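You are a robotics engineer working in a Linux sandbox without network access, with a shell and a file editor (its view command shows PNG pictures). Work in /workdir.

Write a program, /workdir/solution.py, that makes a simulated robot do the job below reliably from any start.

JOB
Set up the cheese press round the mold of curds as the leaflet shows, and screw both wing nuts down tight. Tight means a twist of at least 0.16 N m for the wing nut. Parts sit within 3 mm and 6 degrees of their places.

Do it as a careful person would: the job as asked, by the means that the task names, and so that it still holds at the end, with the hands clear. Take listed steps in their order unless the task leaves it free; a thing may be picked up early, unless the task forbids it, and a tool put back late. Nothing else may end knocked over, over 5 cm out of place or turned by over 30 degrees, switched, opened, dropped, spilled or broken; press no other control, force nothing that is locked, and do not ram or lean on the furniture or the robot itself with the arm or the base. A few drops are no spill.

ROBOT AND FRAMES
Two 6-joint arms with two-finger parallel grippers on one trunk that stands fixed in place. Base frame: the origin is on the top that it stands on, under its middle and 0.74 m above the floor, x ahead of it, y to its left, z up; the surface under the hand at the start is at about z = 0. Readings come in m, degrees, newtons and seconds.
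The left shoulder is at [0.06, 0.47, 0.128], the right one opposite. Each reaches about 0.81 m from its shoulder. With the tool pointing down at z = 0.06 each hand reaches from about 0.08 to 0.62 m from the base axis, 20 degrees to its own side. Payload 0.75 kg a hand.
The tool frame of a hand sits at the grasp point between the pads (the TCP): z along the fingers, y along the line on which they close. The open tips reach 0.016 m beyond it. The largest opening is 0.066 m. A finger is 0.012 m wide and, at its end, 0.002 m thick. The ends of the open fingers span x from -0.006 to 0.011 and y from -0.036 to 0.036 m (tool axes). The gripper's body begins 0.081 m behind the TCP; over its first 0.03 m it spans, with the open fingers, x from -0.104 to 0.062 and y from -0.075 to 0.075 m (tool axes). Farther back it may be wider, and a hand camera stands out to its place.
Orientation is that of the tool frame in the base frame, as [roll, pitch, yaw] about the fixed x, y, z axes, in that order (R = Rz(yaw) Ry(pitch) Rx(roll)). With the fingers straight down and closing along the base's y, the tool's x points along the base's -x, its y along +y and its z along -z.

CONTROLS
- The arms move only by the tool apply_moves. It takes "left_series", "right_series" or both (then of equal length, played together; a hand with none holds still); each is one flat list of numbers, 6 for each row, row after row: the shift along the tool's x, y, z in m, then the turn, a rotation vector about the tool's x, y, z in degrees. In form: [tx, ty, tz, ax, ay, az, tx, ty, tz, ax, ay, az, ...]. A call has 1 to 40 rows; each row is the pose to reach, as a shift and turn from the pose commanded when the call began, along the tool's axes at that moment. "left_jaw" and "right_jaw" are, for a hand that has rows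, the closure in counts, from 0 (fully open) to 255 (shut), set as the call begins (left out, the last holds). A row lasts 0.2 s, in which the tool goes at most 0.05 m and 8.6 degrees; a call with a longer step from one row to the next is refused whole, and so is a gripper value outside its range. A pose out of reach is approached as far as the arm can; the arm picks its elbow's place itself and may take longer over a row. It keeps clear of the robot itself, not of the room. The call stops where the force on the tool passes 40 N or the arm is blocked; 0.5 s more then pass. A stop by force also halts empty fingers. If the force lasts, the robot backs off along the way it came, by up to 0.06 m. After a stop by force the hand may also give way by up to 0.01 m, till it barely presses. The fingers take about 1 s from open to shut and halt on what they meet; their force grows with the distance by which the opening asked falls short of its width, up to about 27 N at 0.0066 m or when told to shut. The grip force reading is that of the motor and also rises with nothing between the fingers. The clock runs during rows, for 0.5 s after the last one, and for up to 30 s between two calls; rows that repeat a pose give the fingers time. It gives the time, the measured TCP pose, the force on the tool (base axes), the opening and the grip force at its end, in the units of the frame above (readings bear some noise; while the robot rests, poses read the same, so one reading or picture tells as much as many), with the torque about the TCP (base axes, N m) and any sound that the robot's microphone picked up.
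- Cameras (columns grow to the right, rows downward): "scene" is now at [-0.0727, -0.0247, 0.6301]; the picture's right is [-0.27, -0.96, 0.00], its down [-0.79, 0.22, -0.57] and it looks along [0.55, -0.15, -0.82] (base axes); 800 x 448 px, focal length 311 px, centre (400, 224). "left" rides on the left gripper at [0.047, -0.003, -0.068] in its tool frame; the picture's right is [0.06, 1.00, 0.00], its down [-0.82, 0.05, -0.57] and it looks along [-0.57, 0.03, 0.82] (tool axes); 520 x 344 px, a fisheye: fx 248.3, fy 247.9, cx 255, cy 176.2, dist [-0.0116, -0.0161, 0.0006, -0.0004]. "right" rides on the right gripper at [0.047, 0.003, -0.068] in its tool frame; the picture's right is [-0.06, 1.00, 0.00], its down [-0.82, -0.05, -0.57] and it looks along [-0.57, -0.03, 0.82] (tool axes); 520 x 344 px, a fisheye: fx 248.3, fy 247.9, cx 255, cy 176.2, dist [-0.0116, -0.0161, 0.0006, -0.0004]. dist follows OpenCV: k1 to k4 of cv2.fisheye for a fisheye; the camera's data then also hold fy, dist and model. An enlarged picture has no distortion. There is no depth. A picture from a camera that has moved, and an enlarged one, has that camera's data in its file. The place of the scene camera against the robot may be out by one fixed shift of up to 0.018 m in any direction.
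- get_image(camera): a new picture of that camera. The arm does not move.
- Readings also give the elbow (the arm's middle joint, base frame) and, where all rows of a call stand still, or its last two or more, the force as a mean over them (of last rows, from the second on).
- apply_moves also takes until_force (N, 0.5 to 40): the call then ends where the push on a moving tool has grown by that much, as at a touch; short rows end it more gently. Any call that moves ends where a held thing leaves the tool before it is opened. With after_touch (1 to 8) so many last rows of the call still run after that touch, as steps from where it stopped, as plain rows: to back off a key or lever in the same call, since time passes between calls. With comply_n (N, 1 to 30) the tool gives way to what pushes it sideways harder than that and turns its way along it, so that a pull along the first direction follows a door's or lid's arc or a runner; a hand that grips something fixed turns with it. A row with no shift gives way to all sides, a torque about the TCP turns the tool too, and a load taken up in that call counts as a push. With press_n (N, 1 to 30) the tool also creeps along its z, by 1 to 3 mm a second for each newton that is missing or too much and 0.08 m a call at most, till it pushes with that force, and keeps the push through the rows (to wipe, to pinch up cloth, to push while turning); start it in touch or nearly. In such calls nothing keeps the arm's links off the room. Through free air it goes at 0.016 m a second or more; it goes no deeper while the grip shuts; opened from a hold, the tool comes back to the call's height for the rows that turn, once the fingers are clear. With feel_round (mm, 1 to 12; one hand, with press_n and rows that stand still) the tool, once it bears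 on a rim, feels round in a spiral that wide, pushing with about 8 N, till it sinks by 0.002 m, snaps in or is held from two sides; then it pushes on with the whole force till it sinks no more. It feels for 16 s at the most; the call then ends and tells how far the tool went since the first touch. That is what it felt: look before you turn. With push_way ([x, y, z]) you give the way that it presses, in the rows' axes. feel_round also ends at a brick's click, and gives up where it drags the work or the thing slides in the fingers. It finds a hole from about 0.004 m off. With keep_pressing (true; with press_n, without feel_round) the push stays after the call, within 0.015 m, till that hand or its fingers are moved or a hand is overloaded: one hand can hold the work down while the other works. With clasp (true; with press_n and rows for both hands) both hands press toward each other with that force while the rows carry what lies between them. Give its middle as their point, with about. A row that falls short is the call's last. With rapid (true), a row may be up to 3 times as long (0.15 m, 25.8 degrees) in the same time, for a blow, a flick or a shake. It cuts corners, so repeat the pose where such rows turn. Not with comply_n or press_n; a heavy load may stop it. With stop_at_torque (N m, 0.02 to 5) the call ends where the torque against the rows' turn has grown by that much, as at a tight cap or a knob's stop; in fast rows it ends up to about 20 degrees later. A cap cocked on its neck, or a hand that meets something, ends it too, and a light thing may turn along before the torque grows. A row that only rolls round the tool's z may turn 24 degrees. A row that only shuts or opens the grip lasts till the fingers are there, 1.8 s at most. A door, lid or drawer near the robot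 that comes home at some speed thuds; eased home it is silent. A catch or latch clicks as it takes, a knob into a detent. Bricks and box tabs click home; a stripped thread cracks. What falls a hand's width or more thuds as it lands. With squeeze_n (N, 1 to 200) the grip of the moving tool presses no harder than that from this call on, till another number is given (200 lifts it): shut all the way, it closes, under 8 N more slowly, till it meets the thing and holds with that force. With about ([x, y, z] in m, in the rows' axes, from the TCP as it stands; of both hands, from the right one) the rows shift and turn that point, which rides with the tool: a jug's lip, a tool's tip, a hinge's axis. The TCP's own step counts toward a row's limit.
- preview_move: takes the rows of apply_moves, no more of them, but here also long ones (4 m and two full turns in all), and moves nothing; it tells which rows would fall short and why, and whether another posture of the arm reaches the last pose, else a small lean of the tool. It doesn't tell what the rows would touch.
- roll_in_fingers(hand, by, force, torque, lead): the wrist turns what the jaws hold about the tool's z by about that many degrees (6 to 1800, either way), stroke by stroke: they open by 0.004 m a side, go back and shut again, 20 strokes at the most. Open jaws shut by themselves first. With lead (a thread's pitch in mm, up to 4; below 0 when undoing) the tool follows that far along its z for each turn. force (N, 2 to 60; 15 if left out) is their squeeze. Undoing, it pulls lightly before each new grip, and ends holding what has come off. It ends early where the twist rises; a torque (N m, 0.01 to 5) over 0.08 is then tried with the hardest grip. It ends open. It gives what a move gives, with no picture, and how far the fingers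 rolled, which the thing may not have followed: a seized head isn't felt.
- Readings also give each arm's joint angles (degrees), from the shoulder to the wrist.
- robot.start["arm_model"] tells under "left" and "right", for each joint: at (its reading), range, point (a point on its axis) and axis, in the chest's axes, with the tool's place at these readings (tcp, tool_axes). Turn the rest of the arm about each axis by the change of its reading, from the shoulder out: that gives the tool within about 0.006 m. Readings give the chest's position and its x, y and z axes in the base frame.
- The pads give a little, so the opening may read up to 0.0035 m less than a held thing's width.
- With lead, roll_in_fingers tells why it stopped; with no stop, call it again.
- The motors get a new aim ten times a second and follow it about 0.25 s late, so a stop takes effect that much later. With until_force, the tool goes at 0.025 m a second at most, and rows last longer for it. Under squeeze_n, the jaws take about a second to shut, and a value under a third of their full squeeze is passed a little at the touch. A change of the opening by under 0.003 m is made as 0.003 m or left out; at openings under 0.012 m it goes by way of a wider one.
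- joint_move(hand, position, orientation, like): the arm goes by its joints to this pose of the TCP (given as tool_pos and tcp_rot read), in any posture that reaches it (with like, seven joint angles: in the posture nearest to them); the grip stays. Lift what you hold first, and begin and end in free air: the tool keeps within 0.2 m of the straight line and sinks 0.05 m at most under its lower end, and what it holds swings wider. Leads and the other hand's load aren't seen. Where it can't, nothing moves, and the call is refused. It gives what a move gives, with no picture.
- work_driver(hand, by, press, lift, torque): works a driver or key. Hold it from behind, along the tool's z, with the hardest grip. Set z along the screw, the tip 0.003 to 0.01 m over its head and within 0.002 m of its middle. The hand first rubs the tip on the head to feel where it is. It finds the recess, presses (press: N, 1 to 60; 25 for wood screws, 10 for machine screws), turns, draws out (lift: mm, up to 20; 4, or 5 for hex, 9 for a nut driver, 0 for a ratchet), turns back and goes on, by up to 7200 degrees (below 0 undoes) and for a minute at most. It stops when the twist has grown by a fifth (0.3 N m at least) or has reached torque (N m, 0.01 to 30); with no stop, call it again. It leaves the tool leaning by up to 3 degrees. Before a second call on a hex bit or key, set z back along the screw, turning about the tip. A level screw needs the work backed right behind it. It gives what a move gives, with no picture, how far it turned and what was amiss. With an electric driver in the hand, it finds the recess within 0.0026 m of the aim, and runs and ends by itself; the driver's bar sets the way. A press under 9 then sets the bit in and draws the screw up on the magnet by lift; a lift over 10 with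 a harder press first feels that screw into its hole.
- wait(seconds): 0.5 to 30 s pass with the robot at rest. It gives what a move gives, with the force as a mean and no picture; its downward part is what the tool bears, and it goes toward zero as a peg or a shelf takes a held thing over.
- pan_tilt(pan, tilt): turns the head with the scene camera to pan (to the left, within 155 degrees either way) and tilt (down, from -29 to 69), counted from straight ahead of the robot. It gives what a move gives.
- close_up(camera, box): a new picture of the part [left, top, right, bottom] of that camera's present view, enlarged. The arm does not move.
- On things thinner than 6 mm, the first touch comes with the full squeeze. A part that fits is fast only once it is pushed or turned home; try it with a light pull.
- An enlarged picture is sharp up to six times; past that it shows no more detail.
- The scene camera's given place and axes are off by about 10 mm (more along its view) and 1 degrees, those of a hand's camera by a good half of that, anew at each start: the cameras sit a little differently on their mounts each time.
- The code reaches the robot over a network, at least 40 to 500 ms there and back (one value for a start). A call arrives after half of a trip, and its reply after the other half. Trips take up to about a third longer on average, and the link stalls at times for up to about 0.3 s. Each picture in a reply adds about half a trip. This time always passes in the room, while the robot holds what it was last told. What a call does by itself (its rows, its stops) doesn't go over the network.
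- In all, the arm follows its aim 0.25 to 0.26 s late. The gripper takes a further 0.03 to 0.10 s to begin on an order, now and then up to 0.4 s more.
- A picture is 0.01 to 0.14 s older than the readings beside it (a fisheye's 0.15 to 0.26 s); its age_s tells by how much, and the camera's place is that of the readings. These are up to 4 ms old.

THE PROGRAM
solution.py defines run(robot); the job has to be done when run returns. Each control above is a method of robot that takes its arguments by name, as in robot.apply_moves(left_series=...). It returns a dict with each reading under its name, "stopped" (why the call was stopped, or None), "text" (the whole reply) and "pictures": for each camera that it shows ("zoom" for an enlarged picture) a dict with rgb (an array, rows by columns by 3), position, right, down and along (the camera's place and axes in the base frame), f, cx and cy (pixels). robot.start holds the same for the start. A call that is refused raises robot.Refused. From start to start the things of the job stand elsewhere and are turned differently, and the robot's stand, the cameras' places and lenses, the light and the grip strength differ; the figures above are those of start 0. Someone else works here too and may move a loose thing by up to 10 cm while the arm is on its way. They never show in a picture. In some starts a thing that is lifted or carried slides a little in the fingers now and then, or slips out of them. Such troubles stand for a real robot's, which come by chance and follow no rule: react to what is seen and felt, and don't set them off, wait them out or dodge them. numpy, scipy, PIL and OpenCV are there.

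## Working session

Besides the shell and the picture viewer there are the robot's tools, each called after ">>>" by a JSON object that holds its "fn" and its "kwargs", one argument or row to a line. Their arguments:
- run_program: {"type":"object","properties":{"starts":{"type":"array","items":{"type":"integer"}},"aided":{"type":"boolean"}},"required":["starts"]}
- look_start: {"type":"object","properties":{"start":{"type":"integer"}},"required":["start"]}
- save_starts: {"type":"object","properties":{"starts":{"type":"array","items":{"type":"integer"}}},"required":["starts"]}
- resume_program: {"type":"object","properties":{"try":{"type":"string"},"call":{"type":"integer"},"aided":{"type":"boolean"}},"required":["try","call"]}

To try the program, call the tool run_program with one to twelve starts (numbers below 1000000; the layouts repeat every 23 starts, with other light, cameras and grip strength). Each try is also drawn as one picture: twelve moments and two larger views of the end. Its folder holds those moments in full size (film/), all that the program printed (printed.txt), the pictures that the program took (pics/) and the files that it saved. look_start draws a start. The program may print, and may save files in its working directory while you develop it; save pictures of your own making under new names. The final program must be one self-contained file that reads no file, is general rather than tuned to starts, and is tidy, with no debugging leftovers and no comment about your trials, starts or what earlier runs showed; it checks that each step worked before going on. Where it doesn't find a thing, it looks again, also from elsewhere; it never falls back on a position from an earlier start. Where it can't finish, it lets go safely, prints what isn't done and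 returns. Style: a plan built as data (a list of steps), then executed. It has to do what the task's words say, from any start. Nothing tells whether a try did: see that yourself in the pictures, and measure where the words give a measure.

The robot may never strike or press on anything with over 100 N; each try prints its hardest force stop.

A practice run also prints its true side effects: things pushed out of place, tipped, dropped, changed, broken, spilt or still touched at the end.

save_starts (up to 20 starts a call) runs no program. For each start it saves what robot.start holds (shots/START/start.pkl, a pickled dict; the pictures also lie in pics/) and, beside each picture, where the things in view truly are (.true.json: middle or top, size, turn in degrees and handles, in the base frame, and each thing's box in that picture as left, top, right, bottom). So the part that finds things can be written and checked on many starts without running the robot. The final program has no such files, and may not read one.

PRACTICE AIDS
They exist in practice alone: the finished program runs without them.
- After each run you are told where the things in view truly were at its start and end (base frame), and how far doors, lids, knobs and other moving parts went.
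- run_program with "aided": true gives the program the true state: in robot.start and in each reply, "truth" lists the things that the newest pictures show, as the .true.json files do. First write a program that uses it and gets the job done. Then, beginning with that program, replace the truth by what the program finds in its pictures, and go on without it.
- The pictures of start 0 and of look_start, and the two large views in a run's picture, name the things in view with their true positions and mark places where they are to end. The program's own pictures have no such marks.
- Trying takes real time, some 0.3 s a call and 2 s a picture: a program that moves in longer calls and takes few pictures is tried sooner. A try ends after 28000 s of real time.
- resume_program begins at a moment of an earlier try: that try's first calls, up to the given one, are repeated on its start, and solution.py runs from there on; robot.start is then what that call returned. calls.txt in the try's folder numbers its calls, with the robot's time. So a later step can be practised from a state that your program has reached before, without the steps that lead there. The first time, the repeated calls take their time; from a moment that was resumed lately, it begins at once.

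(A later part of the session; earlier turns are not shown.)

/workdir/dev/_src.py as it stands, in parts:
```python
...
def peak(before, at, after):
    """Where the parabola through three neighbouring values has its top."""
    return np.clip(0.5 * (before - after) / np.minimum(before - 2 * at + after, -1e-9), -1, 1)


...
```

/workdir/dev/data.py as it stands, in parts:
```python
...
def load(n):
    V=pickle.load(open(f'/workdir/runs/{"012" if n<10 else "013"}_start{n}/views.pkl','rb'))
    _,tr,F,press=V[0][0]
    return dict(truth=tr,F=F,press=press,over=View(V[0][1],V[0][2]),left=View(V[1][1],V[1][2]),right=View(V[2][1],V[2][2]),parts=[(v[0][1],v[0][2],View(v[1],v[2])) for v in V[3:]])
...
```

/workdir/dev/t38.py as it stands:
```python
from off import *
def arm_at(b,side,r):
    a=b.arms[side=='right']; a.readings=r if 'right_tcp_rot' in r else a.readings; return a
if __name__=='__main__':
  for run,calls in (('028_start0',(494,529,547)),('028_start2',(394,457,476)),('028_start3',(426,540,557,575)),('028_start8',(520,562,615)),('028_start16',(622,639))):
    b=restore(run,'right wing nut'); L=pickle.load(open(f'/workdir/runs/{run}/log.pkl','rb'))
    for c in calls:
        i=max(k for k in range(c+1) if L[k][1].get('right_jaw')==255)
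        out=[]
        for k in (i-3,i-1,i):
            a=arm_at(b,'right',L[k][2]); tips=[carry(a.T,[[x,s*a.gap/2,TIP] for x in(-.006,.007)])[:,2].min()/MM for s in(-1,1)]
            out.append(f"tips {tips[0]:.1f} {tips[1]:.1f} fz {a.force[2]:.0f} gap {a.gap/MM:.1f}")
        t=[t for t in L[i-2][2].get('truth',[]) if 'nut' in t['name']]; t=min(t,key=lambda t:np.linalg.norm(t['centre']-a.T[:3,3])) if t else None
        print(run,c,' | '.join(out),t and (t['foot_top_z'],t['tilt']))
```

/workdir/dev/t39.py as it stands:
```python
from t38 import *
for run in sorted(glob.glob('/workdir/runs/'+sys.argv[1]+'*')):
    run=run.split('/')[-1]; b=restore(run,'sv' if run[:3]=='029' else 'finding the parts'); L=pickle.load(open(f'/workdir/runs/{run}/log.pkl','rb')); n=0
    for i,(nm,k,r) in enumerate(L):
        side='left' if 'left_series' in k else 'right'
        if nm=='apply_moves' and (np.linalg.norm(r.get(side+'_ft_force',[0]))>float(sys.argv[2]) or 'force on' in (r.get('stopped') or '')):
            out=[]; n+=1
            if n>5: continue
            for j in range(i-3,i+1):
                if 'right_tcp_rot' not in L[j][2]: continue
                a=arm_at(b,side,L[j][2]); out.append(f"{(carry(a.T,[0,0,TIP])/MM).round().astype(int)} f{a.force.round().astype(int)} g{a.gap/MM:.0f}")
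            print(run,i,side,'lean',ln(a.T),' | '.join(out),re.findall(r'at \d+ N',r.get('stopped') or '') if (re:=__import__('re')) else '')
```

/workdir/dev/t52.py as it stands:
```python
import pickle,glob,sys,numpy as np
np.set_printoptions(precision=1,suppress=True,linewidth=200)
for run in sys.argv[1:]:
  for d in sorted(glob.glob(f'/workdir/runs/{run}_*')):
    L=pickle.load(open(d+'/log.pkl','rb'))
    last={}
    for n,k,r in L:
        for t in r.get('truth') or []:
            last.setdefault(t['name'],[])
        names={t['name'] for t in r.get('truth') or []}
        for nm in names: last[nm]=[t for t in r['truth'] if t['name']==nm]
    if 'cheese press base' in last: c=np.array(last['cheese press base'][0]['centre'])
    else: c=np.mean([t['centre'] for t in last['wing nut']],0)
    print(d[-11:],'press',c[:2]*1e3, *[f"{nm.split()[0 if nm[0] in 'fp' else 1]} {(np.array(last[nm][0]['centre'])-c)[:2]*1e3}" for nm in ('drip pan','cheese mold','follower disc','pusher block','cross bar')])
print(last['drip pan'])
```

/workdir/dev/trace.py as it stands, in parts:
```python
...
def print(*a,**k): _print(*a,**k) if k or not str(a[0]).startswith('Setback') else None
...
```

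>>> {"fn": "run_program", "kwargs": {
  "starts": [115,118,100,102,105,108,109,110,117,106,111,120],
  "aided": false
}}

```text
start 115: the program ran to its end; ended at 1338 s after 706 calls; force stops 0; side effects: none; picture: runs/039_start115/film.png
truly, at the start (base frame, m): drip pan middle [0.174, 0.251, 0.02], turned -39.0 degrees; cheese mold middle [0.464, 0.299, 0.053], turned -140.0 degrees; follower disc middle [0.444, -0.352, 0.026], turned -7.0 degrees; pusher block middle [0.336, -0.332, 0.035], turned 160.0 degrees; cross bar middle [0.433, -0.45, 0.02], turned -177.0 degrees; thrust collar middle [0.19, -0.469, 0.011], turned 99.0 degrees; thrust collar middle [0.292, -0.275, 0.017], turned -153.0 degrees; wing nut middle [0.168, -0.239, 0.009], turned -91.0 degrees; wing nut middle [0.191, -0.34, 0.009], turned 61.0 degrees; blue peg board middle [0.363, -0.337, 0.009], turned -88.0 degrees; blue cutting board middle [0.349, 0.299, 0.005], turned -87.0 degrees; cheese press base middle [0.305, -0.05, 0.095], turned -90.0 degrees
truly, at the end (base frame, m): drip pan middle [0.305, -0.049, 0.044], turned -37.0 degrees; cheese mold middle [0.305, -0.05, 0.079], turned 177.0 degrees; follower disc middle [0.306, -0.05, 0.105], turned 43.0 degrees; pusher block middle [0.306, -0.049, 0.124], turned 174.0 degrees; cross bar middle [0.304, -0.051, 0.159], turned -90.0 degrees; thrust collar middle [0.305, 0.05, 0.176], turned -168.0 degrees; thrust collar middle [0.305, -0.15, 0.176], turned -140.0 degrees; wing nut middle [0.305, 0.05, 0.195], turned 89.0 degrees; wing nut middle [0.305, -0.15, 0.195], turned -27.0 degrees; blue peg board middle [0.363, -0.337, 0.009], turned -88.0 degrees; blue cutting board middle [0.349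, 0.299, 0.005], turned -87.0 degrees
The right wing nut bore a twist of 0.62 N m.
The left wing nut bore a twist of 0.47 N m.
The press is set up and tight.
cpu 274

start 118: the program ran to its end; ended at 1810 s after 899 calls; force stops 0; side effects: none; picture: runs/039_start118/film.png
truly, at the start (base frame, m): drip pan middle [0.197, 0.323, 0.021], turned 103.0 degrees; cheese mold middle [0.487, 0.349, 0.053], turned 167.0 degrees; follower disc middle [0.34, -0.19, 0.026], turned -90.0 degrees; pusher block middle [0.326, -0.363, 0.035], turned 103.0 degrees; cross bar middle [0.474, -0.207, 0.02], turned 69.0 degrees; thrust collar middle [0.155, -0.31, 0.007], turned 103.0 degrees; thrust collar middle [0.168, -0.132, 0.01], turned -86.0 degrees; wing nut middle [0.138, -0.135, 0.009], turned 62.0 degrees; wing nut middle [0.175, -0.39, 0.009], turned 148.0 degrees; cheese press base middle [0.305, 0.05, 0.095], turned -90.0 degrees; blue peg board middle [0.355, -0.255, 0.009], turned -90.0 degrees; cheese press leaflet middle [0.645, 0.05, 0.133], turned -90.0 degrees; blue cutting board middle [0.345, 0.347, 0.005], turned -84.0 degrees
truly, at the end (base frame, m): drip pan middle [0.305, 0.05, 0.044], turned 133.0 degrees; cheese mold middle [0.306, 0.05, 0.079], turned 120.0 degrees; follower disc middle [0.305, 0.05, 0.105], turned -24.0 degrees; pusher block middle [0.306, 0.05, 0.124], turned 153.0 degrees; cross bar middle [0.305, 0.05, 0.159], turned 90.0 degrees; thrust collar middle [0.305, -0.05, 0.176], turned 108.0 degrees; thrust collar middle [0.305, 0.15, 0.176], turned -136.0 degrees; wing nut middle [0.305, -0.05, 0.195], turned -20.0 degrees; wing nut middle [0.305, 0.15, 0.195], turned 49.0 degrees; blue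 cutting board middle [0.345, 0.347, 0.005], turned -84.0 degrees; blue peg board middle [0.356, -0.255, 0.009], turned -90.0 degrees
The right wing nut bore a twist of 0.54 N m.
The left wing nut bore a twist of 0.49 N m.
The press is set up and tight.
cpu 352

start 100: the program ran to its end; ended at 1614 s after 852 calls; force stops 0; side effects: none; picture: runs/039_start100/film.png
truly, at the start (base frame, m): drip pan middle [0.194, 0.172, 0.021], turned -87.0 degrees; cheese mold middle [0.441, 0.299, 0.053], turned -83.0 degrees; follower disc middle [0.363, -0.33, 0.026], turned -19.0 degrees; pusher block middle [0.393, -0.43, 0.035], turned 25.0 degrees; cross bar middle [0.455, -0.373, 0.02], turned -93.0 degrees; thrust collar middle [0.143, -0.319, 0.007], turned -121.0 degrees; thrust collar middle [0.208, -0.441, 0.017], turned 124.0 degrees; wing nut middle [0.217, -0.324, 0.019], turned 137.0 degrees; wing nut middle [0.172, -0.381, 0.009], turned 143.0 degrees; blue peg board middle [0.355, -0.369, 0.009], turned -93.0 degrees; blue cutting board middle [0.32, 0.237, 0.005], turned -89.0 degrees; cheese press base middle [0.305, -0.05, 0.095], turned -90.0 degrees
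truly, at the end (base frame, m): drip pan middle [0.305, -0.049, 0.044], turned -127.0 degrees; cheese mold middle [0.304, -0.049, 0.079], turned -119.0 degrees; follower disc middle [0.305, -0.049, 0.105], turned 6.0 degrees; pusher block middle [0.305, -0.049, 0.124], turned 58.0 degrees; cross bar middle [0.305, -0.05, 0.159], turned -90.0 degrees; thrust collar middle [0.305, -0.15, 0.176], turned -128.0 degrees; thrust collar middle [0.306, 0.05, 0.176], turned 45.0 degrees; wing nut middle [0.305, -0.15, 0.195], turned 56.0 degrees; wing nut middle [0.305, 0.05, 0.195], turned 35.0 degrees; blue peg board middle [0.355, -0.369, 0.009], turned -93.0 degrees
The right wing nut bore a twist of 0.43 N m.
The left wing nut bore a twist of 0.62 N m.
The press is set up and tight.
cpu 311

start 102: the program ran to its end; ended at 1542 s after 753 calls; force stops 0; side effects: none; picture: runs/039_start102/film.png
truly, at the start (base frame, m): drip pan middle [0.19, 0.308, 0.021], turned 154.0 degrees; cheese mold middle [0.363, 0.296, 0.053], turned -109.0 degrees; follower disc middle [0.427, -0.255, 0.026], turned -171.0 degrees; pusher block middle [0.396, -0.435, 0.035], turned -23.0 degrees; cross bar middle [0.461, -0.369, 0.02], turned 0.0 degrees; thrust collar middle [0.242, -0.35, 0.017], turned 15.0 degrees; thrust collar middle [0.146, -0.203, 0.007], turned 47.0 degrees; wing nut middle [0.174, -0.313, 0.009], turned 92.0 degrees; wing nut middle [0.174, -0.385, 0.009], turned -137.0 degrees; cheese press base middle [0.305, 0.0, 0.095], turned -90.0 degrees; blue peg board middle [0.354, -0.322, 0.009], turned -88.0 degrees; cheese press leaflet middle [0.645, 0.0, 0.133], turned -90.0 degrees; blue cutting board middle [0.354, 0.329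, 0.005], turned -90.0 degrees
truly, at the end (base frame, m): drip pan middle [0.305, 0.0, 0.044], turned 100.0 degrees; cheese mold middle [0.305, 0.0, 0.079], turned -157.0 degrees; follower disc middle [0.305, 0.001, 0.105], turned -121.0 degrees; pusher block middle [0.305, 0.001, 0.124], turned 48.0 degrees; cross bar middle [0.305, 0.0, 0.159], turned 90.0 degrees; thrust collar middle [0.305, -0.1, 0.176], turned 54.0 degrees; thrust collar middle [0.305, 0.1, 0.176], turned 124.0 degrees; wing nut middle [0.305, -0.1, 0.195], turned 50.0 degrees; wing nut middle [0.305, 0.1, 0.195], turned 41.0 degrees; blue peg board middle [0.354, -0.322, 0.009], turned -88.0 degrees; blue cutting board middle [0.354, 0.329, 0.005], turned -90.0 degrees
The right wing nut bore a twist of 0.52 N m.
The left wing nut bore a twist of 0.50 N m.
The press is set up and tight.
cpu 324

start 105: the program ran to its end; ended at 1530 s after 707 calls; force stops 0; side effects: none; picture: runs/039_start105/film.png
truly, at the start (base frame, m): drip pan middle [0.243, 0.184, 0.021], turned -101.0 degrees; cheese mold middle [0.452, 0.306, 0.053], turned 84.0 degrees; follower disc middle [0.34, -0.29, 0.026], turned -90.0 degrees; pusher block middle [0.367, -0.378, 0.035], turned -139.0 degrees; cross bar middle [0.506, -0.293, 0.02], turned 94.0 degrees; thrust collar middle [0.284, -0.437, 0.017], turned 57.0 degrees; thrust collar middle [0.16, -0.243, 0.007], turned 60.0 degrees; wing nut middle [0.177, -0.322, 0.009], turned 89.0 degrees; wing nut middle [0.231, -0.412, 0.019], turned 81.0 degrees; blue peg board middle [0.355, -0.355, 0.009], turned -90.0 degrees; blue cutting board middle [0.31, 0.254, 0.005], turned -89.0 degrees
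truly, at the end (base frame, m): drip pan middle [0.305, -0.051, 0.044], turned -99.0 degrees; cheese mold middle [0.305, -0.05, 0.079], turned 45.0 degrees; follower disc middle [0.304, -0.051, 0.105], turned -73.0 degrees; pusher block middle [0.305, -0.051, 0.124], turned -92.0 degrees; cross bar middle [0.305, -0.05, 0.159], turned 90.0 degrees; thrust collar middle [0.305, -0.15, 0.176], turned 106.0 degrees; thrust collar middle [0.305, 0.05, 0.176], turned 21.0 degrees; wing nut middle [0.305, 0.05, 0.195], turned 68.0 degrees; wing nut middle [0.305, -0.15, 0.195], turned 41.0 degrees; blue peg board middle [0.355, -0.355, 0.009], turned -90.0 degrees; blue cutting board middle [0.31, 0.254, 0.005], turned -89.0 degrees
The right wing nut bore a twist of 0.44 N m.
The left wing nut bore a twist of 0.42 N m.
The press is set up and tight.
cpu 314

start 108: the program ran to its end; ended at 1758 s after 784 calls; force stops 0; side effects: none; picture: runs/039_start108/film.png
truly, at the start (base frame, m): drip pan middle [0.222, 0.315, 0.021], turned -141.0 degrees; cheese mold middle [0.458, 0.291, 0.053], turned 171.0 degrees; follower disc middle [0.34, -0.29, 0.026], turned -90.0 degrees; pusher block middle [0.556, -0.398, 0.021], turned -81.0 degrees; cross bar middle [0.349, -0.497, 0.02], turned -94.0 degrees; thrust collar middle [0.191, -0.296, 0.017], turned -67.0 degrees; thrust collar middle [0.153, -0.254, 0.007], turned -61.0 degrees; wing nut middle [0.25, -0.434, 0.019], turned -78.0 degrees; wing nut middle [0.167, -0.383, 0.009], turned 117.0 degrees; blue peg board middle [0.355, -0.355, 0.009], turned -90.0 degrees; blue cutting board middle [0.347, 0.276, 0.005], turned -82.0 degrees
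truly, at the end (base frame, m): drip pan middle [0.305, -0.05, 0.044], turned 143.0 degrees; cheese mold middle [0.304, -0.05, 0.079], turned 134.0 degrees; follower disc middle [0.305, -0.05, 0.105], turned -63.0 degrees; pusher block middle [0.305, -0.05, 0.124], turned -171.0 degrees; cross bar middle [0.304, -0.051, 0.159], turned -90.0 degrees; thrust collar middle [0.305, 0.05, 0.176], turned 19.0 degrees; thrust collar middle [0.305, -0.15, 0.176], turned -73.0 degrees; wing nut middle [0.305, 0.05, 0.195], turned 42.0 degrees; wing nut middle [0.305, -0.15, 0.195], turned -30.0 degrees; blue peg board middle [0.355, -0.355, 0.009], turned -90.0 degrees; blue cutting board middle [0.347, 0.276, 0.005], turned -82.0 degrees
The right wing nut bore a twist of 0.45 N m.
The left wing nut bore a twist of 0.50 N m.
The press is set up and tight.
cpu 281

start 109: the program ran to its end; ended at 1406 s after 764 calls; force stops 0; side effects: none; picture: runs/039_start109/film.png
truly, at the start (base frame, m): drip pan middle [0.249, 0.386, 0.021], turned 129.0 degrees; cheese mold middle [0.446, 0.31, 0.053], turned -13.0 degrees; follower disc middle [0.333, -0.285, 0.026], turned -53.0 degrees; pusher block middle [0.363, -0.438, 0.021], turned -167.0 degrees; cross bar middle [0.45, -0.214, 0.02], turned -86.0 degrees; thrust collar middle [0.148, -0.381, 0.007], turned 95.0 degrees; thrust collar middle [0.181, -0.296, 0.012], turned -96.0 degrees; wing nut middle [0.232, -0.188, 0.019], turned 10.0 degrees; wing nut middle [0.157, -0.157, 0.009], turned -142.0 degrees; cheese press base middle [0.305, 0.05, 0.095], turned -90.0 degrees; blue peg board middle [0.355, -0.255, 0.009], turned -90.0 degrees; cheese press leaflet middle [0.638,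 0.084, 0.133], turned -91.0 degrees; blue cutting board middle [0.346, 0.385, 0.005], turned -88.0 degrees
truly, at the end (base frame, m): drip pan middle [0.305, 0.05, 0.044], turned 66.0 degrees; cheese mold middle [0.305, 0.051, 0.079], turned -46.0 degrees; follower disc middle [0.306, 0.051, 0.105], turned -14.0 degrees; pusher block middle [0.306, 0.051, 0.124], turned -10.0 degrees; cross bar middle [0.306, 0.051, 0.159], turned -90.0 degrees; thrust collar middle [0.305, -0.05, 0.176], turned -161.0 degrees; thrust collar middle [0.305, 0.15, 0.176], turned -141.0 degrees; wing nut middle [0.305, 0.15, 0.195], turned 121.0 degrees; wing nut middle [0.305, -0.05, 0.195], turned -27.0 degrees; blue cutting board middle [0.346, 0.385, 0.005], turned -88.0 degrees; blue peg board middle [0.355, -0.255, 0.009], turned -90.0 degrees
The right wing nut bore a twist of 0.43 N m.
The left wing nut bore a twist of 0.51 N m.
The press is set up and tight.
cpu 296

start 110: the program ran to its end; ended at 1571 s after 753 calls; force stops 0; side effects: none; picture: runs/039_start110/film.png
truly, at the start (base frame, m): drip pan middle [0.184, 0.299, 0.021], turned -59.0 degrees; cheese mold middle [0.456, 0.395, 0.053], turned 65.0 degrees; follower disc middle [0.343, -0.216, 0.026], turned -105.0 degrees; pusher block middle [0.355, -0.338, 0.035], turned -119.0 degrees; cross bar middle [0.433, -0.235, 0.02], turned -91.0 degrees; thrust collar middle [0.255, -0.241, 0.017], turned -73.0 degrees; thrust collar middle [0.217, -0.32, 0.017], turned 165.0 degrees; wing nut middle [0.156, -0.302, 0.009], turned 116.0 degrees; wing nut middle [0.215, -0.393, 0.011], turned 180.0 degrees; cheese press base middle [0.305, 0.05, 0.095], turned -90.0 degrees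; blue peg board middle [0.333, -0.234, 0.009], turned -91.0 degrees; cheese press leaflet middle [0.63, -0.058, 0.133], turned -90.0 degrees; blue cutting board middle [0.345, 0.353, 0.005], turned -88.0 degrees
truly, at the end (base frame, m): drip pan middle [0.305, 0.05, 0.044], turned -90.0 degrees; cheese mold middle [0.305, 0.05, 0.079], turned 15.0 degrees; follower disc middle [0.305, 0.05, 0.105], turned -77.0 degrees; pusher block middle [0.306, 0.051, 0.124], turned -78.0 degrees; cross bar middle [0.305, 0.051, 0.159], turned -90.0 degrees; thrust collar middle [0.305, -0.05, 0.176], turned -61.0 degrees; thrust collar middle [0.305, 0.15, 0.176], turned -165.0 degrees; wing nut middle [0.305, 0.15, 0.195], turned -103.0 degrees; wing nut middle [0.305, -0.05, 0.195], turned 58.0 degrees; blue cutting board middle [0.345, 0.353, 0.005], turned -88.0 degrees; blue peg board middle [0.333, -0.234, 0.009], turned -91.0 degrees
The right wing nut bore a twist of 0.54 N m.
The left wing nut bore a twist of 0.61 N m.
The press is set up and tight.
cpu 309

start 117: the program ran to its end; ended at 1462 s after 695 calls; force stops 0; side effects: none; picture: runs/039_start117/film.png
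truly, at the start (base frame, m): drip pan middle [0.176, 0.309, 0.019], turned -142.0 degrees; cheese mold middle [0.459, 0.354, 0.053], turned 38.0 degrees; follower disc middle [0.342, -0.187, 0.026], turned -88.0 degrees; pusher block middle [0.317, -0.385, 0.035], turned 34.0 degrees; cross bar middle [0.469, -0.361, 0.02], turned -43.0 degrees; thrust collar middle [0.184, -0.24, 0.012], turned 90.0 degrees; thrust collar middle [0.148, -0.138, 0.007], turned 92.0 degrees; wing nut middle [0.237, -0.331, 0.019], turned -21.0 degrees; wing nut middle [0.288, -0.11, 0.011], turned 1.0 degrees; cheese press base middle [0.305, 0.05, 0.095], turned -90.0 degrees; blue peg board middle [0.359, -0.252, 0.009], turned -88.0 degrees; cheese press leaflet middle [0.645, 0.05, 0.133], turned -90.0 degrees; blue cutting board middle [0.357, 0.352, 0.005], turned -91.0 degrees
truly, at the end (base frame, m): drip pan middle [0.304, 0.05, 0.044], turned -92.0 degrees; cheese mold middle [0.305, 0.05, 0.079], turned -6.0 degrees; follower disc middle [0.305, 0.05, 0.105], turned -60.0 degrees; pusher block middle [0.305, 0.049, 0.124], turned 109.0 degrees; cross bar middle [0.304, 0.049, 0.159], turned -90.0 degrees; thrust collar middle [0.306, 0.15, 0.176], turned -166.0 degrees; thrust collar middle [0.305, -0.05, 0.176], turned 84.0 degrees; wing nut middle [0.305, 0.15, 0.195], turned 40.0 degrees; wing nut middle [0.305, -0.05, 0.195], turned -22.0 degrees; blue cutting board middle [0.357, 0.352, 0.005], turned -91.0 degrees; blue peg board middle [0.359, -0.252, 0.009], turned -88.0 degrees
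The right wing nut bore a twist of 0.44 N m.
The left wing nut bore a twist of 0.55 N m.
The press is set up and tight.
cpu 297

start 106: the program ran to its end; ended at 1398 s after 698 calls; force stops 0; side effects: none; picture: runs/039_start106/film.png
truly, at the start (base frame, m): drip pan middle [0.235, 0.285, 0.021], turned -74.0 degrees; cheese mold middle [0.443, 0.248, 0.053], turned -33.0 degrees; follower disc middle [0.312, -0.251, 0.026], turned -58.0 degrees; pusher block middle [0.387, -0.421, 0.035], turned 4.0 degrees; cross bar middle [0.455, -0.355, 0.02], turned -90.0 degrees; thrust collar middle [0.293, -0.4, 0.017], turned 89.0 degrees; thrust collar middle [0.196, -0.354, 0.017], turned -155.0 degrees; wing nut middle [0.179, -0.262, 0.01], turned -103.0 degrees; wing nut middle [0.224, -0.508, 0.009], turned 28.0 degrees; blue peg board middle [0.355, -0.355, 0.009], turned -90.0 degrees; blue cutting board middle [0.308, 0.249, 0.005], turned -96.0 degrees
truly, at the end (base frame, m): drip pan middle [0.304, -0.05, 0.044], turned -86.0 degrees; cheese mold middle [0.305, -0.05, 0.079], turned -96.0 degrees; follower disc middle [0.305, -0.049, 0.105], turned -34.0 degrees; pusher block middle [0.305, -0.049, 0.124], turned 57.0 degrees; cross bar middle [0.305, -0.05, 0.159], turned -90.0 degrees; thrust collar middle [0.305, -0.15, 0.176], turned 127.0 degrees; thrust collar middle [0.305, 0.05, 0.176], turned 0.0 degrees; wing nut middle [0.305, 0.05, 0.195], turned 81.0 degrees; wing nut middle [0.305, -0.15, 0.195], turned 160.0 degrees; blue peg board middle [0.355, -0.355, 0.009], turned -90.0 degrees; blue cutting board middle [0.308, 0.249, 0.005], turned -96.0 degrees
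The right wing nut bore a twist of 0.43 N m.
The left wing nut bore a twist of 0.48 N m.
The press is set up and tight.
cpu 287

start 111: the program ran to its end; ended at 1685 s after 798 calls; force stops 0; side effects: none; picture: runs/039_start111/film.png
truly, at the start (base frame, m): drip pan middle [0.196, 0.29, 0.021], turned 19.0 degrees; cheese mold middle [0.456, 0.393, 0.053], turned 167.0 degrees; follower disc middle [0.328, -0.192, 0.026], turned -88.0 degrees; pusher block middle [0.271, -0.426, 0.021], turned 173.0 degrees; cross bar middle [0.445, -0.253, 0.02], turned -88.0 degrees; thrust collar middle [0.194, -0.284, 0.017], turned 31.0 degrees; thrust collar middle [0.185, -0.368, 0.017], turned 73.0 degrees; wing nut middle [0.238, -0.409, 0.012], turned 114.0 degrees; wing nut middle [0.232, -0.204, 0.019], turned -91.0 degrees; cheese press base middle [0.305, 0.05, 0.095], turned -90.0 degrees; blue peg board middle [0.345, -0.256, 0.009], turned -88.0 degrees; cheese press leaflet middle [0.63, 0.079, 0.133], turned -91.0 degrees; blue cutting board middle [0.343, 0.333, 0.005], turned -90.0 degrees
truly, at the end (base frame, m): drip pan middle [0.304, 0.05, 0.044], turned 53.0 degrees; cheese mold middle [0.304, 0.05, 0.079], turned 121.0 degrees; follower disc middle [0.305, 0.05, 0.105], turned -65.0 degrees; pusher block middle [0.305, 0.051, 0.124], turned 64.0 degrees; cross bar middle [0.305, 0.051, 0.159], turned -90.0 degrees; thrust collar middle [0.305, -0.05, 0.176], turned 40.0 degrees; thrust collar middle [0.305, 0.15, 0.176], turned 118.0 degrees; wing nut middle [0.305, 0.15, 0.195], turned 46.0 degrees; wing nut middle [0.305, -0.05, 0.195], turned 161.0 degrees; blue cutting board middle [0.343, 0.333,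 0.005], turned -90.0 degrees; blue peg board middle [0.345, -0.256, 0.009], turned -88.0 degrees
The right wing nut bore a twist of 0.40 N m.
The left wing nut bore a twist of 0.46 N m.
The press is set up and tight.
cpu 324

start 120: the program ran to its end; ended at 1378 s after 696 calls; force stops 0; side effects: none; picture: runs/039_start120/film.png
truly, at the start (base frame, m): drip pan middle [0.223, 0.24, 0.021], turned -84.0 degrees; cheese mold middle [0.426, 0.333, 0.053], turned -64.0 degrees; follower disc middle [0.339, -0.317, 0.026], turned 84.0 degrees; pusher block middle [0.341, -0.541, 0.021], turned -7.0 degrees; cross bar middle [0.461, -0.447, 0.02], turned 101.0 degrees; thrust collar middle [0.188, -0.32, 0.017], turned 99.0 degrees; thrust collar middle [0.187, -0.378, 0.017], turned 39.0 degrees; wing nut middle [0.278, -0.452, 0.019], turned -88.0 degrees; wing nut middle [0.233, -0.295, 0.019], turned 60.0 degrees; blue peg board middle [0.348, -0.358, 0.009], turned -94.0 degrees; blue cutting board middle [0.326, 0.291, 0.005], turned -95.0 degrees
truly, at the end (base frame, m): drip pan middle [0.305, -0.05, 0.044], turned -134.0 degrees; cheese mold middle [0.305, -0.05, 0.079], turned -105.0 degrees; follower disc middle [0.306, -0.049, 0.105], turned 110.0 degrees; pusher block middle [0.306, -0.05, 0.124], turned 22.0 degrees; cross bar middle [0.305, -0.051, 0.159], turned 90.0 degrees; thrust collar middle [0.305, 0.049, 0.176], turned 134.0 degrees; thrust collar middle [0.305, -0.151, 0.176], turned 53.0 degrees; wing nut middle [0.305, 0.05, 0.195], turned 40.0 degrees; wing nut middle [0.305, -0.15, 0.195], turned -169.0 degrees; blue peg board middle [0.348, -0.358, 0.009], turned -94.0 degrees; blue cutting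 board middle [0.326, 0.291, 0.005], turned -95.0 degrees
The right wing nut bore a twist of 0.43 N m.
The left wing nut bore a twist of 0.47 N m.
The press is set up and tight.
cpu 299
```

```bash
cd /workdir; grep SETBACK runs/039_*/trace.txt | cut -c1-200; cd dev; python3 t52.py 039; python3 t39.py 039 25 | tail -30
```

```text
runs/039_start100/trace.txt:[483] SETBACK the right hand is held back ['persist', 'mount', 'take', 'align']
runs/039_start102/trace.txt:[148] SETBACK the right arm was stopped: stopped in row 5 (right hand): the held thing left the tool; the commanded pose is now the measured one ['persist', 'mount', 'inser
runs/039_start105/trace.txt:[195] SETBACK the part has been moved ['persist', 'mount', 'take', 'check_unmoved']
runs/039_start105/trace.txt:[420] SETBACK the right hand is held back ['persist', 'mount', 'take', 'align']
runs/039_start110/trace.txt:[459] SETBACK the right hand is held back ['persist', 'mount', 'take', 'align']
runs/039_start118/trace.txt:[535] SETBACK the fingers missed the part ['main', 'persist', 'mount', 'take']
runs/039_start118/trace.txt:[609] SETBACK the part sits too crookedly in the fingers ['persist', 'mount', 'insert', 'goal_for']
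039_start100 483 right lean 24 [ 199 -379   47] f[1 2 0] g50 | [ 200 -394   11] f[-3  2 21] g49 | [ 200 -394   10] f[-5  3 28] g49 []
039_start110 444 right lean 2 [299 -64 193] f[ 3  5 14] g17 | [299 -64 193] f[ -6 -10  -5] g17 | [299 -64 193] f[ 1  2 -7] g17 | [299 -63 196] f[-10 -14 -22] g17 []
039_start110 459 right lean 19 [ 186 -310   83] f[2 1 0] g23 | [ 144 -310   44] f[-1 -3  0] g23 | [ 147 -322   11] f[-4  1 29] g22 []
039_start118 532 right lean 20 [ 175 -406    6] f[1 1 2] g50 | [ 177 -409    8] f[ 1 -3 26] g28 []Traceback (most recent call last):
  File "/workdir/dev/t52.py", line 13, in <module>
    else: c=np.mean([t['centre'] for t in last['wing nut']],0)
                                          ~~~~^^^^^^^^^^^^
KeyError: 'wing nut'
```

View /workdir/runs/039_start118/film.png

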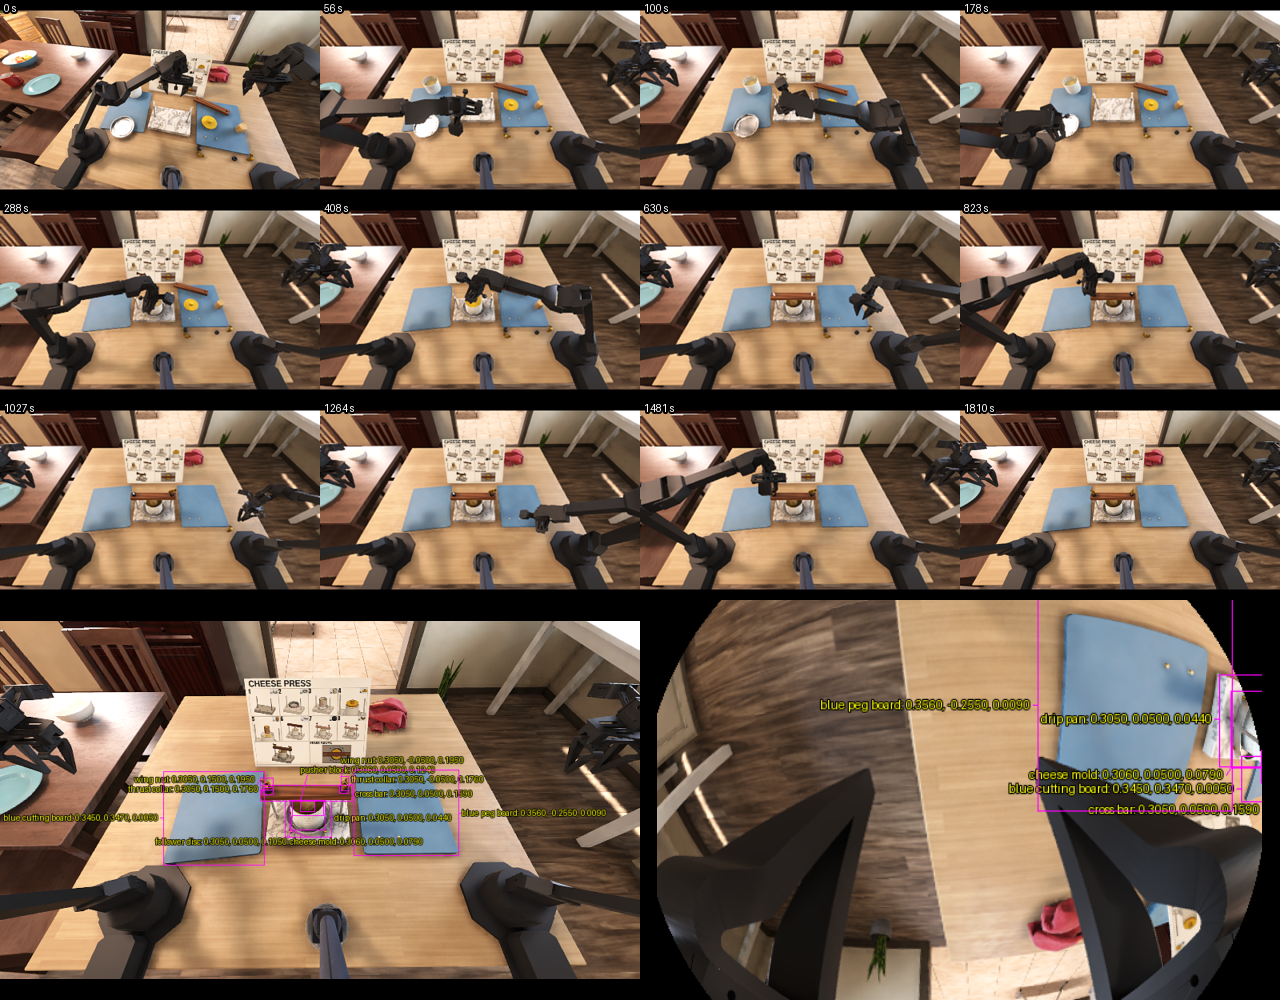

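```bash
cd /workdir; cat > /tmp/tw.py <<'E'
import glob,pickle,re,collections,numpy as np
from scipy.spatial.transform import Rotation as R
snd=collections.Counter()
for d in sorted(glob.glob('runs/039_*')):
    L=pickle.load(open(d+'/log.pkl','rb'))
    free={'left':[],'right':[]}; peak={'left':0,'right':0}; fmax=0
    for n,k,r in L:
        for key in r:
            if 'sound' in key and r[key]: snd[str(r[key])[:70]]+=1
        if n!='apply_moves' or 'refused' in r: continue
        s='left' if 'left_series' in k else 'right'
        z=R.from_euler('xyz',r[s+'_tcp_rot'],degrees=True).as_matrix()[:,2]
        tw=-z@r[s+'_ft_torque']
        fmax=max(fmax,np.linalg.norm(r[s+'_ft_force']))
        if k.get('stop_at_torque')==0.18 and not r['stopped']: free[s].append(tw)
        if abs(k[s+'_series'][-1]-2.5)<1e-6: peak[s]=max(peak[s],tw)
    print(d[5:],{s:(round(float(np.median(free[s])),2),round(float(np.max(free[s])),2),round(float(peak[s]),2)) for s in free},'fmax',round(fmax))
print(snd)
E
python3 /tmp/tw.py
```

```text
039_start100 {'left': (0.06, 0.09, 0.63), 'right': (0.03, 0.08, 0.43)} fmax 28
039_start102 {'left': (0.04, 0.06, 0.49), 'right': (0.04, 0.08, 0.52)} fmax 17
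039_start105 {'left': (0.05, 0.1, 0.42), 'right': (0.05, 0.08, 0.44)} fmax 23
039_start106 {'left': (0.05, 0.12, 0.48), 'right': (0.06, 0.08, 0.43)} fmax 17
039_start108 {'left': (0.04, 0.08, 0.5), 'right': (0.05, 0.08, 0.45)} fmax 22
039_start109 {'left': (0.05, 0.07, 0.51), 'right': (0.04, 0.07, 0.44)} fmax 20
039_start110 {'left': (0.05, 0.08, 0.61), 'right': (0.04, 0.09, 0.54)} fmax 29
039_start111 {'left': (0.06, 0.07, 0.47), 'right': (0.04, 0.06, 0.39)} fmax 16
039_start115 {'left': (0.04, 0.09, 0.48), 'right': (0.06, 0.08, 0.62)} fmax 18
039_start117 {'left': (0.04, 0.08, 0.55), 'right': (0.04, 0.07, 0.44)} fmax 22
039_start118 {'left': (0.03, 0.08, 0.56), 'right': (0.05, 0.08, 0.55)} fmax 26
039_start120 {'left': (0.05, 0.12, 0.47), 'right': (0.04, 0.06, 0.42)} fmax 21
Counter()
```

```bash
cd /workdir; cat src/a_math.py src/b_view.py src/c_shape.py src/c_things.py
```

```text
"""Sets up the cheese press as its leaflet shows and screws both wing nuts tight.

The joint readings are some degrees off, so the arms and the cameras are first calibrated on the
press itself. Each part is then found in the pictures, stood upright if it lies, measured in the
fingers, lowered onto its place and checked there. Lengths are in metres, angles in radians, and a
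pose is a 4 x 4 matrix in the base frame.
"""
import collections
import contextlib
import copy
import itertools

import cv2
import numpy as np
from scipy.optimize import least_squares
from scipy.sparse.csgraph import dijkstra
from scipy.spatial import ConvexHull
from scipy.spatial.transform import Rotation

MM = 1e-3
DEG = np.pi / 180
UNITS = np.array([MM] * 3 + [DEG] * 3)
UP = np.array([0.0, 0.0, 1.0])


class Setback(Exception):
    """An attempt did not work; the step may be tried again."""


# ---------------------------------------------------------------- poses

def unit(v):
    v = np.asarray(v, float)
    return v / (np.linalg.norm(v, axis=-1, keepdims=True) + 1e-12)


def pose(rotation=np.eye(3), position=(0, 0, 0)):
    rotation, position = np.asarray(rotation, float), np.asarray(position, float)
    T = np.zeros(np.broadcast_shapes(rotation.shape[:-2], position.shape[:-1]) + (4, 4))
    T[..., :3, :3], T[..., :3, 3], T[..., 3, 3] = rotation, position, 1
    return T


def shift(x=0.0, y=0.0, z=0.0):
    return pose(position=np.stack(np.broadcast_arrays(x, y, z), -1))


def turn(axis, angle):
    """The pose turned about 'x', 'y' or 'z'; the angle may be an array."""
    i, j = {'x': (1, 2), 'y': (2, 0), 'z': (0, 1)}[axis]
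    T = np.tile(np.eye(4), np.shape(angle) + (1, 1))
    T[..., i, i] = T[..., j, j] = np.cos(angle)
    T[..., j, i], T[..., i, j] = np.sin(angle), -np.sin(angle)
    return T


def inverse(T):
    return np.linalg.inv(T)


def carry(T, points):
    """Points, given in the frame of a pose (or of each of several), in the frame around it."""
    return np.asarray(points) @ np.swapaxes(T[..., :3, :3], -1, -2) + (
        T[:3, 3] if T.ndim == 2 else T[..., None, :3, 3])


def nudged(T, step):
    """The pose shifted by step[:3] and turned about its own origin by step[3:]."""
    return pose(cv2.Rodrigues(np.array(step[3:], float))[0] @ T[:3, :3], T[:3, 3] + step[:3])


def difference(T, origin):
    """The step that nudges origin to T."""
    spin = Rotation.from_matrix(T[..., :3, :3] @ origin[:3, :3].T).as_rotvec()
    return np.concatenate([T[..., :3, 3] - origin[:3, 3], spin], -1)


def facing(position, z, x):
    """The pose whose z axis is z and whose x axis is as near to x as it can be."""
    z = unit(z)
    y = unit(np.cross(z, x))
    return pose(np.stack([np.cross(y, z), y, z], -1), position)


def heading(T):
    return np.arctan2(T[1, 0], T[0, 0])


def tilt(T):
    return np.arccos(np.clip(T[2, 2], -1, 1))


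def wrapped(angle, period=2 * np.pi):
    return (angle + period / 2) % period - period / 2


# ---------------------------------------------------------------- pictures

def sample(image, pixels):
    """The image's interpolated values at an array of (column, row) places."""
    flat = pixels.reshape(-1, 2).astype(np.float32)
    padded = np.concatenate([flat, np.zeros((1024 - len(flat) % 1024, 2), np.float32)])
    values = cv2.remap(image, padded.reshape(-1, 1024, 2), None, cv2.INTER_LINEAR,
                       borderMode=cv2.BORDER_REPLICATE)
    return values.reshape((-1,) + image.shape[2:])[:len(flat)].reshape(pixels.shape[:-1] + image.shape[2:])


def blurred(image, sigma):
    return cv2.GaussianBlur(image, (0, 0), sigma)


def peak(before, at, after):
    """Where the parabola through three neighbouring values has its top."""
    return np.clip(0.5 * (before - after) / np.minimum(before - 2 * at + after, -1e-9), -1, 1)


def camera_pose(picture):
    axes = np.array([picture['right'], picture['down'], picture['along']], float).T
    return pose(Rotation.from_matrix(axes).as_matrix(), picture['position'])


def framed(pixels, low, high, least):
    """A box round the pixels, of some least size, within the corners low and high."""
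    pixels = np.clip(pixels, low, high)
    half = np.maximum(np.ptp(pixels, axis=0), least) / 2
    middle = np.clip((pixels.min(0) + pixels.max(0)) / 2, low + half, high - half)
    return np.round([*(middle - half), *(middle + half)]).astype(int).tolist()


class View:
    """An undistorted picture with its camera's pose, the colour of white in it and the bodies that screen it."""

    def __init__(self, picture, T, white=None, screens=()):
        self.T, self.white, self.screens = T, white, screens
        self.f = float(picture['f'])
        self.centre = np.array([picture['cx'], picture['cy']], float) - 0.5
        self.rgb = blurred(np.asarray(picture['rgb'], np.float32), 0.7)
        self.size = np.array(self.rgb.shape[1::-1])

    @property
    def eye(self):
        return self.T[:3, 3]

    def project(self, points, T=None):
        T = self.T if T is None else T
        local = (points - T[:3, 3]) @ T[:3, :3]
        return local[..., :2] / np.maximum(local[..., 2:], 1e-3) * self.f + self.centre

    def rays(self, pixels, T=None):
        T = self.T if T is None else T
        flat = (pixels - self.centre) / self.f
        return np.concatenate([flat, np.ones_like(flat[..., :1])], -1) @ T[:3, :3].T

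    def on_level(self, pixels, z, T=None):
        """Where the pixels' rays meet the level z."""
        T = self.T if T is None else T
        rays = self.rays(pixels, T)
        return T[:3, 3] + rays * (z - T[2, 3]) / np.minimum(rays[..., 2:], -1e-3)

    def shows(self, points, border=2):
        pixels = self.project(points)
        return np.all((pixels > border) & (pixels < self.size - 1 - border), -1)

    def scale(self, point):
        """Pixels to the metre at a point."""
        return self.f / max((point - self.eye) @ self.T[:3, 2], 1e-3)

    def from_above(self, T, xs, ys):
        """The picture spread out on the x-y plane of a pose, x along its rows."""
        grid = np.stack(np.broadcast_arrays(xs[:, None], ys, 0.0), -1)
        points = carry(T, grid)
        return sample(self.rgb, self.project(points)) * self.shows(points)[..., None]

    def across(self, points, tangents):
        """The pixels of points on lines, and the lines' normals in the picture."""
        pixels = self.project(points)
        along = unit(self.project(points + 0.1 * MM * tangents) - pixels)
        return pixels, np.stack([along[..., 1], -along[..., 0]], -1)

    def edges(self, points, tangents, reach):
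        """The best edge within reach (pixels) of each point: its pixel, its normal and its contrast."""
        pixels, normals = self.across(points, tangents)
        steps = np.arange(-np.ceil(reach) - 1.5, np.ceil(reach) + 1.6, 0.5)
        sideways = normals[:, None, None, ::-1] * [1, -1] * np.arange(-2, 3)[:, None]
        strips = pixels[:, None, None] + normals[:, None, None] * steps[:, None, None] + sideways
        shades = sample(self.rgb, strips)
        slopes = (shades[:, 2:] - shades[:, :-2]) / (shades.mean((1, 2, 3), keepdims=True) + 30)
        steps = steps[1:-1]
        contrast = np.linalg.norm(slopes.mean(2), axis=-1) - 0.5 * np.linalg.norm(slopes.std(2), axis=-1)
        crest = np.zeros_like(contrast, bool)
        crest[:, 1:-1] = (contrast[:, 1:-1] >= contrast[:, :-2]) & (contrast[:, 1:-1] > contrast[:, 2:])
        merit = crest * np.sqrt(np.maximum(contrast, 0)) * np.exp(-0.7 * (steps / reach) ** 2)
        i, k = np.arange(len(points)), np.clip(merit.argmax(1), 1, len(steps) - 2)
        offsets = steps[k] + 0.5 * peak(contrast[i, k - 1], contrast[i, k], contrast[i, k + 1])
        return pixels + normals * offsets[:, None], normals, contrast[i, k] * crest[i, k]


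# ---------------------------------------------------------------- shapes

def outside(a, b):
    """The signed distance from a solid, given those from two square-meeting bounds of it."""
    return np.hypot(np.maximum(a, 0), np.maximum(b, 0)) + np.minimum(np.maximum(a, b), 0)


def line(a, b, spacing):
    """Points along a line, and their tangents."""
    a, b = np.asarray(a, float), np.asarray(b, float)
    count = max(1, int(np.linalg.norm(b - a) / spacing))
    return a + (b - a) * (np.arange(count)[:, None] + 0.5) / count, np.tile(unit(b - a), (count, 1))


def joined(pieces):
    return tuple(np.concatenate(column) for column in zip(*pieces))


class Tube:
    """An upright cylinder, with a bore if inner is not zero."""

    def __init__(self, inner, outer, bottom, top, at=(0, 0)):
        self.inner, self.outer, self.bottom, self.top = inner, outer, bottom, top
        self.at = np.array([*at, 0.0])

    def distance(self, points):
        radius = np.hypot(points[..., 0] - self.at[0], points[..., 1] - self.at[1])
        sideways = np.maximum(radius - self.outer, self.inner - radius if self.inner else -np.inf)
        return outside(sideways, np.maximum(self.bottom - points[..., 2], points[..., 2] - self.top))

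    def circle(self, radius, z, spacing):
        angles = np.linspace(0, 2 * np.pi, max(12, int(2 * np.pi * radius / spacing)), endpoint=False)
        spokes = np.stack([np.cos(angles), np.sin(angles), 0 * angles], -1)
        return self.at + radius * spokes + z * UP, np.cross(UP, spokes)

    def outline(self, eye, spacing):
        pieces = [self.circle(radius, z, spacing)
                  for radius in (self.inner, self.outer) if radius for z in (self.bottom, self.top)]
        toward = (eye - self.at) * [1, 1, 0]
        cosine = self.outer / max(np.linalg.norm(toward), 1e-9)
        for side in (-1, 1) if cosine < 1 else ():
            spoke = cosine * unit(toward) + side * np.sqrt(1 - cosine ** 2) * np.cross(UP, unit(toward))
            foot = self.at + self.outer * spoke
            pieces.append(line(foot + self.bottom * UP, foot + self.top * UP, spacing))
        return joined(pieces)

    def skin(self, spacing):
        levels = np.linspace(self.bottom, self.top, 2 + int((self.top - self.bottom) / spacing))
        return np.concatenate([self.circle(self.outer, z, spacing)[0] for z in levels])


class Hull:
    """The convex solid round some corners, grown by a radius that rounds its edges."""

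    def __init__(self, corners, rounding=0.0):
        hull = ConvexHull(corners)
        self.rounding, self.planes = rounding, np.unique(hull.equations.round(7), axis=0)
        self.edges = [(hull.points[np.delete(hull.simplices[i], k)], hull.equations[[i, j], :3])
                      for i, others in enumerate(hull.neighbors) for k, j in enumerate(others)
                      if i < j and hull.equations[i, :3] @ hull.equations[j, :3] < 0.98]

    def distance(self, points):
        heights = points @ self.planes[:, :3].T + self.planes[:, 3]
        if self.rounding:
            return np.linalg.norm(np.maximum(heights, 0), axis=-1) + np.minimum(heights.max(-1), 0) - self.rounding
        return heights.max(-1)

    def outline(self, eye, spacing):
        pieces = []
        for ends, normals in self.edges:
            fronts = normals @ (eye - ends[0]) > 0
            if fronts[0] != fronts[1] or (fronts[0] and not self.rounding):
                aside = unit(np.cross(ends[1] - ends[0], eye - ends[0]))
                pieces.append(line(*(ends + self.rounding * aside * np.sign(aside @ normals.sum(0))), spacing))
        return joined(pieces)

    def skin(self, spacing):
        grown = [ends + self.rounding * normals.sum(0) for ends, normals in self.edges]
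        return np.concatenate([line(*ends, spacing)[0] for ends in grown] + [np.unique(np.vstack(grown), axis=0)])


def corners(xs, ys, zs):
    return list(itertools.product(xs, ys, zs))


def block(length, width, bottom, top, rounding=0.0):
    xs, ys = np.outer([length / 2 - rounding, width / 2 - rounding], [-1, 1])
    return Hull(corners(xs, ys, (bottom + rounding, top - rounding)), rounding)


class Body:
    """Solids at a pose. Marks are solids that add edges but no bulk, such as holes."""

    def __init__(self, solids, marks=()):
        self.solids, self.marks, self.T = solids, marks, np.eye(4)
        self.rims = [solid.skin(0.01) for solid in solids]
        skin = np.concatenate(self.rims)
        self.middle, self.half = (skin.max(0) + skin.min(0)) / 2, np.ptp(skin, axis=0) / 2

    def at(self, T):
        moved = copy.copy(self)
        moved.T = T
        return moved

    @property
    def centre(self):
        return carry(self.T, self.middle)

    @property
    def leads(self):
        """The points that have to hit their marks when the body is put in its place."""
        return carry(self.T, [mark.at for mark in self.marks] or [np.zeros(3)])

    def distance(self, points, exact_within=0.05):
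        local = (points - self.T[:3, 3]) @ self.T[:3, :3]
        distance = (np.abs(local - self.middle) - self.half).max(-1)
        near = distance < exact_within
        if near.any():
            distance[near] = np.min([solid.distance(local[near]) for solid in self.solids], 0)
        return distance

    def skin(self, spacing):
        return carry(self.T, np.concatenate([solid.skin(spacing) for solid in self.solids]))

    def outline(self, eye, spacing, others=()):
        """Points and tangents of the edges that can be seen from the eye."""
        local_eye = carry(inverse(self.T), eye)
        points, tangents = joined([s.outline(local_eye, spacing) for s in (*self.solids, *self.marks)])
        points, tangents = carry(self.T, points), tangents @ self.T[:3, :3].T
        seen = ~hidden(points, eye, [self], -0.15 * MM)
        seen[seen] = ~hidden(points[seen], eye, others, 0.0)
        return points[seen], tangents[seen]


def hidden(points, eye, bodies, margin):
    """Which of the points have one of the bodies between themselves and the eye."""
    rays, length = unit(eye - points), np.linalg.norm(eye - points, axis=-1)
    gone, blocked = np.full(len(points), 0.4 * MM), np.zeros(len(points), bool)
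    active = np.arange(len(points) if len(bodies) else 0)
    for step in range(40):
        if not len(active):
            break
        ahead = points[active] + rays[active] * gone[active, None]
        room = np.min([body.distance(ahead, 5 * MM) for body in bodies], 0)
        blocked[active] = room < margin
        gone[active] += np.maximum(room, 0.6 * MM + 0.03 * MM * step)
        active = active[~blocked[active] & (gone[active] < length[active])]
    return blocked


def surroundings(body, margin):
    """The corners of a box round a body."""
    return carry(body.T, body.middle + np.array(corners(*[(-1, 1)] * 3)) * (body.half + margin))


# ---------------------------------------------------------------- the press, the room and the gripper

SLAB = np.array([0.16, 0.25, 0.033])
ROD_SIDE, ROD_TOP = 0.1, 0.191
PRESS = Body([block(SLAB[0], SLAB[1], 0.003, SLAB[2], 0.003)]
             + [Tube(0, radius, bottom, top, (0, y)) for y in (-ROD_SIDE, ROD_SIDE)
                for radius, bottom, top in ((0.0039, SLAB[2], ROD_TOP - 2 * MM), (0.003, ROD_TOP - 2 * MM, ROD_TOP))])
LEAFLET = Body([Hull(corners((0, 0.193), (-0.21, 0.21), [0]) + corners([0.153], (-0.21, 0.21), [0.265]))])
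BOARD_TOP = 0.01
BOARD = Body([block(0.33, 0.28, 0, BOARD_TOP, 0.002)])
PEGS = Body([Tube(0, 0.004, BOARD_TOP, 0.018, (-0.115, y)) for y in (0.03, 0.09)])
TABLE = Body([block(3, 3, -0.1, 0)])
STAND = Body([Tube(0, 0.045, 0, 0.7)] + [Tube(0, radius, 0, top, (0.06, y)) for y in (-0.47, 0.47)
                                         for radius, top in ((0.095, 0.02), (0.07, 0.08))])
FOOT_ZONE = Body([block(0.22, 0.195, -0.25, -0.02, 0.063)])

OPENING, TIP = 0.066, 0.016
FINGER = np.array(corners((-0.006, 0.007), (0, 0.002), [TIP]) + corners((-0.021, 0.023), [0.025], [-0.033])
                  + corners((-0.028, 0.03), (0.002, 0.026), (-0.048, -0.062)))
PALM = np.array([[x, y, -0.1, 0.022] for x in (-0.012, 0.016) for y in np.linspace(-0.056, 0.056, 5)]
                + [[0.05, 0, -0.078, 0.02], [-0.088, 0, -0.113, 0.029], [-0.055, 0, -0.125, 0.03],
                   [0, 0, -0.145, 0.045], [0, 0, -0.2, 0.05]])
HAND = Body([Hull(corners((-0.11, 0.07), (-0.075, 0.075), (-0.2, -0.06)))])


def floors(bodies):
    """The table, and the boards among some bodies."""
    return [TABLE, *(body for body in bodies if body.solids is BOARD.solids)]


def fingers(gap):
    """The two fingers in the tool's frame."""
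    return Body([Hull((FINGER + [0, gap / 2, 0]) * [1, side, 1]) for side in (-1, 1)])


# ---------------------------------------------------------------- the parts, each with its origin under its middle

def millimetres(*sizes):
    return np.array(sizes) * MM


WING = millimetres((7.5, 2.4), (20, 8.4), (21, 10.5), (20.7, 19.5), (19.2, 22.2), (16, 22.8), (13.4, 21.2), (7.8, 12.2))
PAN = Body([Tube(*millimetres(*ring)) for ring in ((66.8, 69.8, 0, 21.7), (0, 68, 0, 3.5), (50.8, 53, 3, 6.3), (53, 54.5, 3, 10))])
MOLD = Body([Tube(*millimetres(47.5, 50, 1, 85)), Tube(*millimetres(0, 47.5, 0, 50))])
FOLLOWER = Body([Tube(*millimetres(0, 46, 1.5, 10)), Tube(*millimetres(0, 12.5, 10, 31.5))])
PUSHER = Body([Tube(*millimetres(13.5, 20.85, 0.6, 23)), Tube(*millimetres(0, 20.85, 23, 49.2))])
BAR = Body([block(*millimetres(239.6, 35.55, 0.3, 19.7))],
           [Tube(*millimetres(0, 5, 20, 20), (x, 0)) for x in (-ROD_SIDE, ROD_SIDE)])
COLLAR = Body([Tube(*millimetres(4.6, 10.95, 0.8, 13.2))])
NUT = Body([Tube(*millimetres(4.8, 8.9, 0.6, 12.4))]
           + [Hull([(side * x, y, z) for x, z in WING for y in millimetres(-1.8, 1.8)]) for side in (-1, 1)])
```

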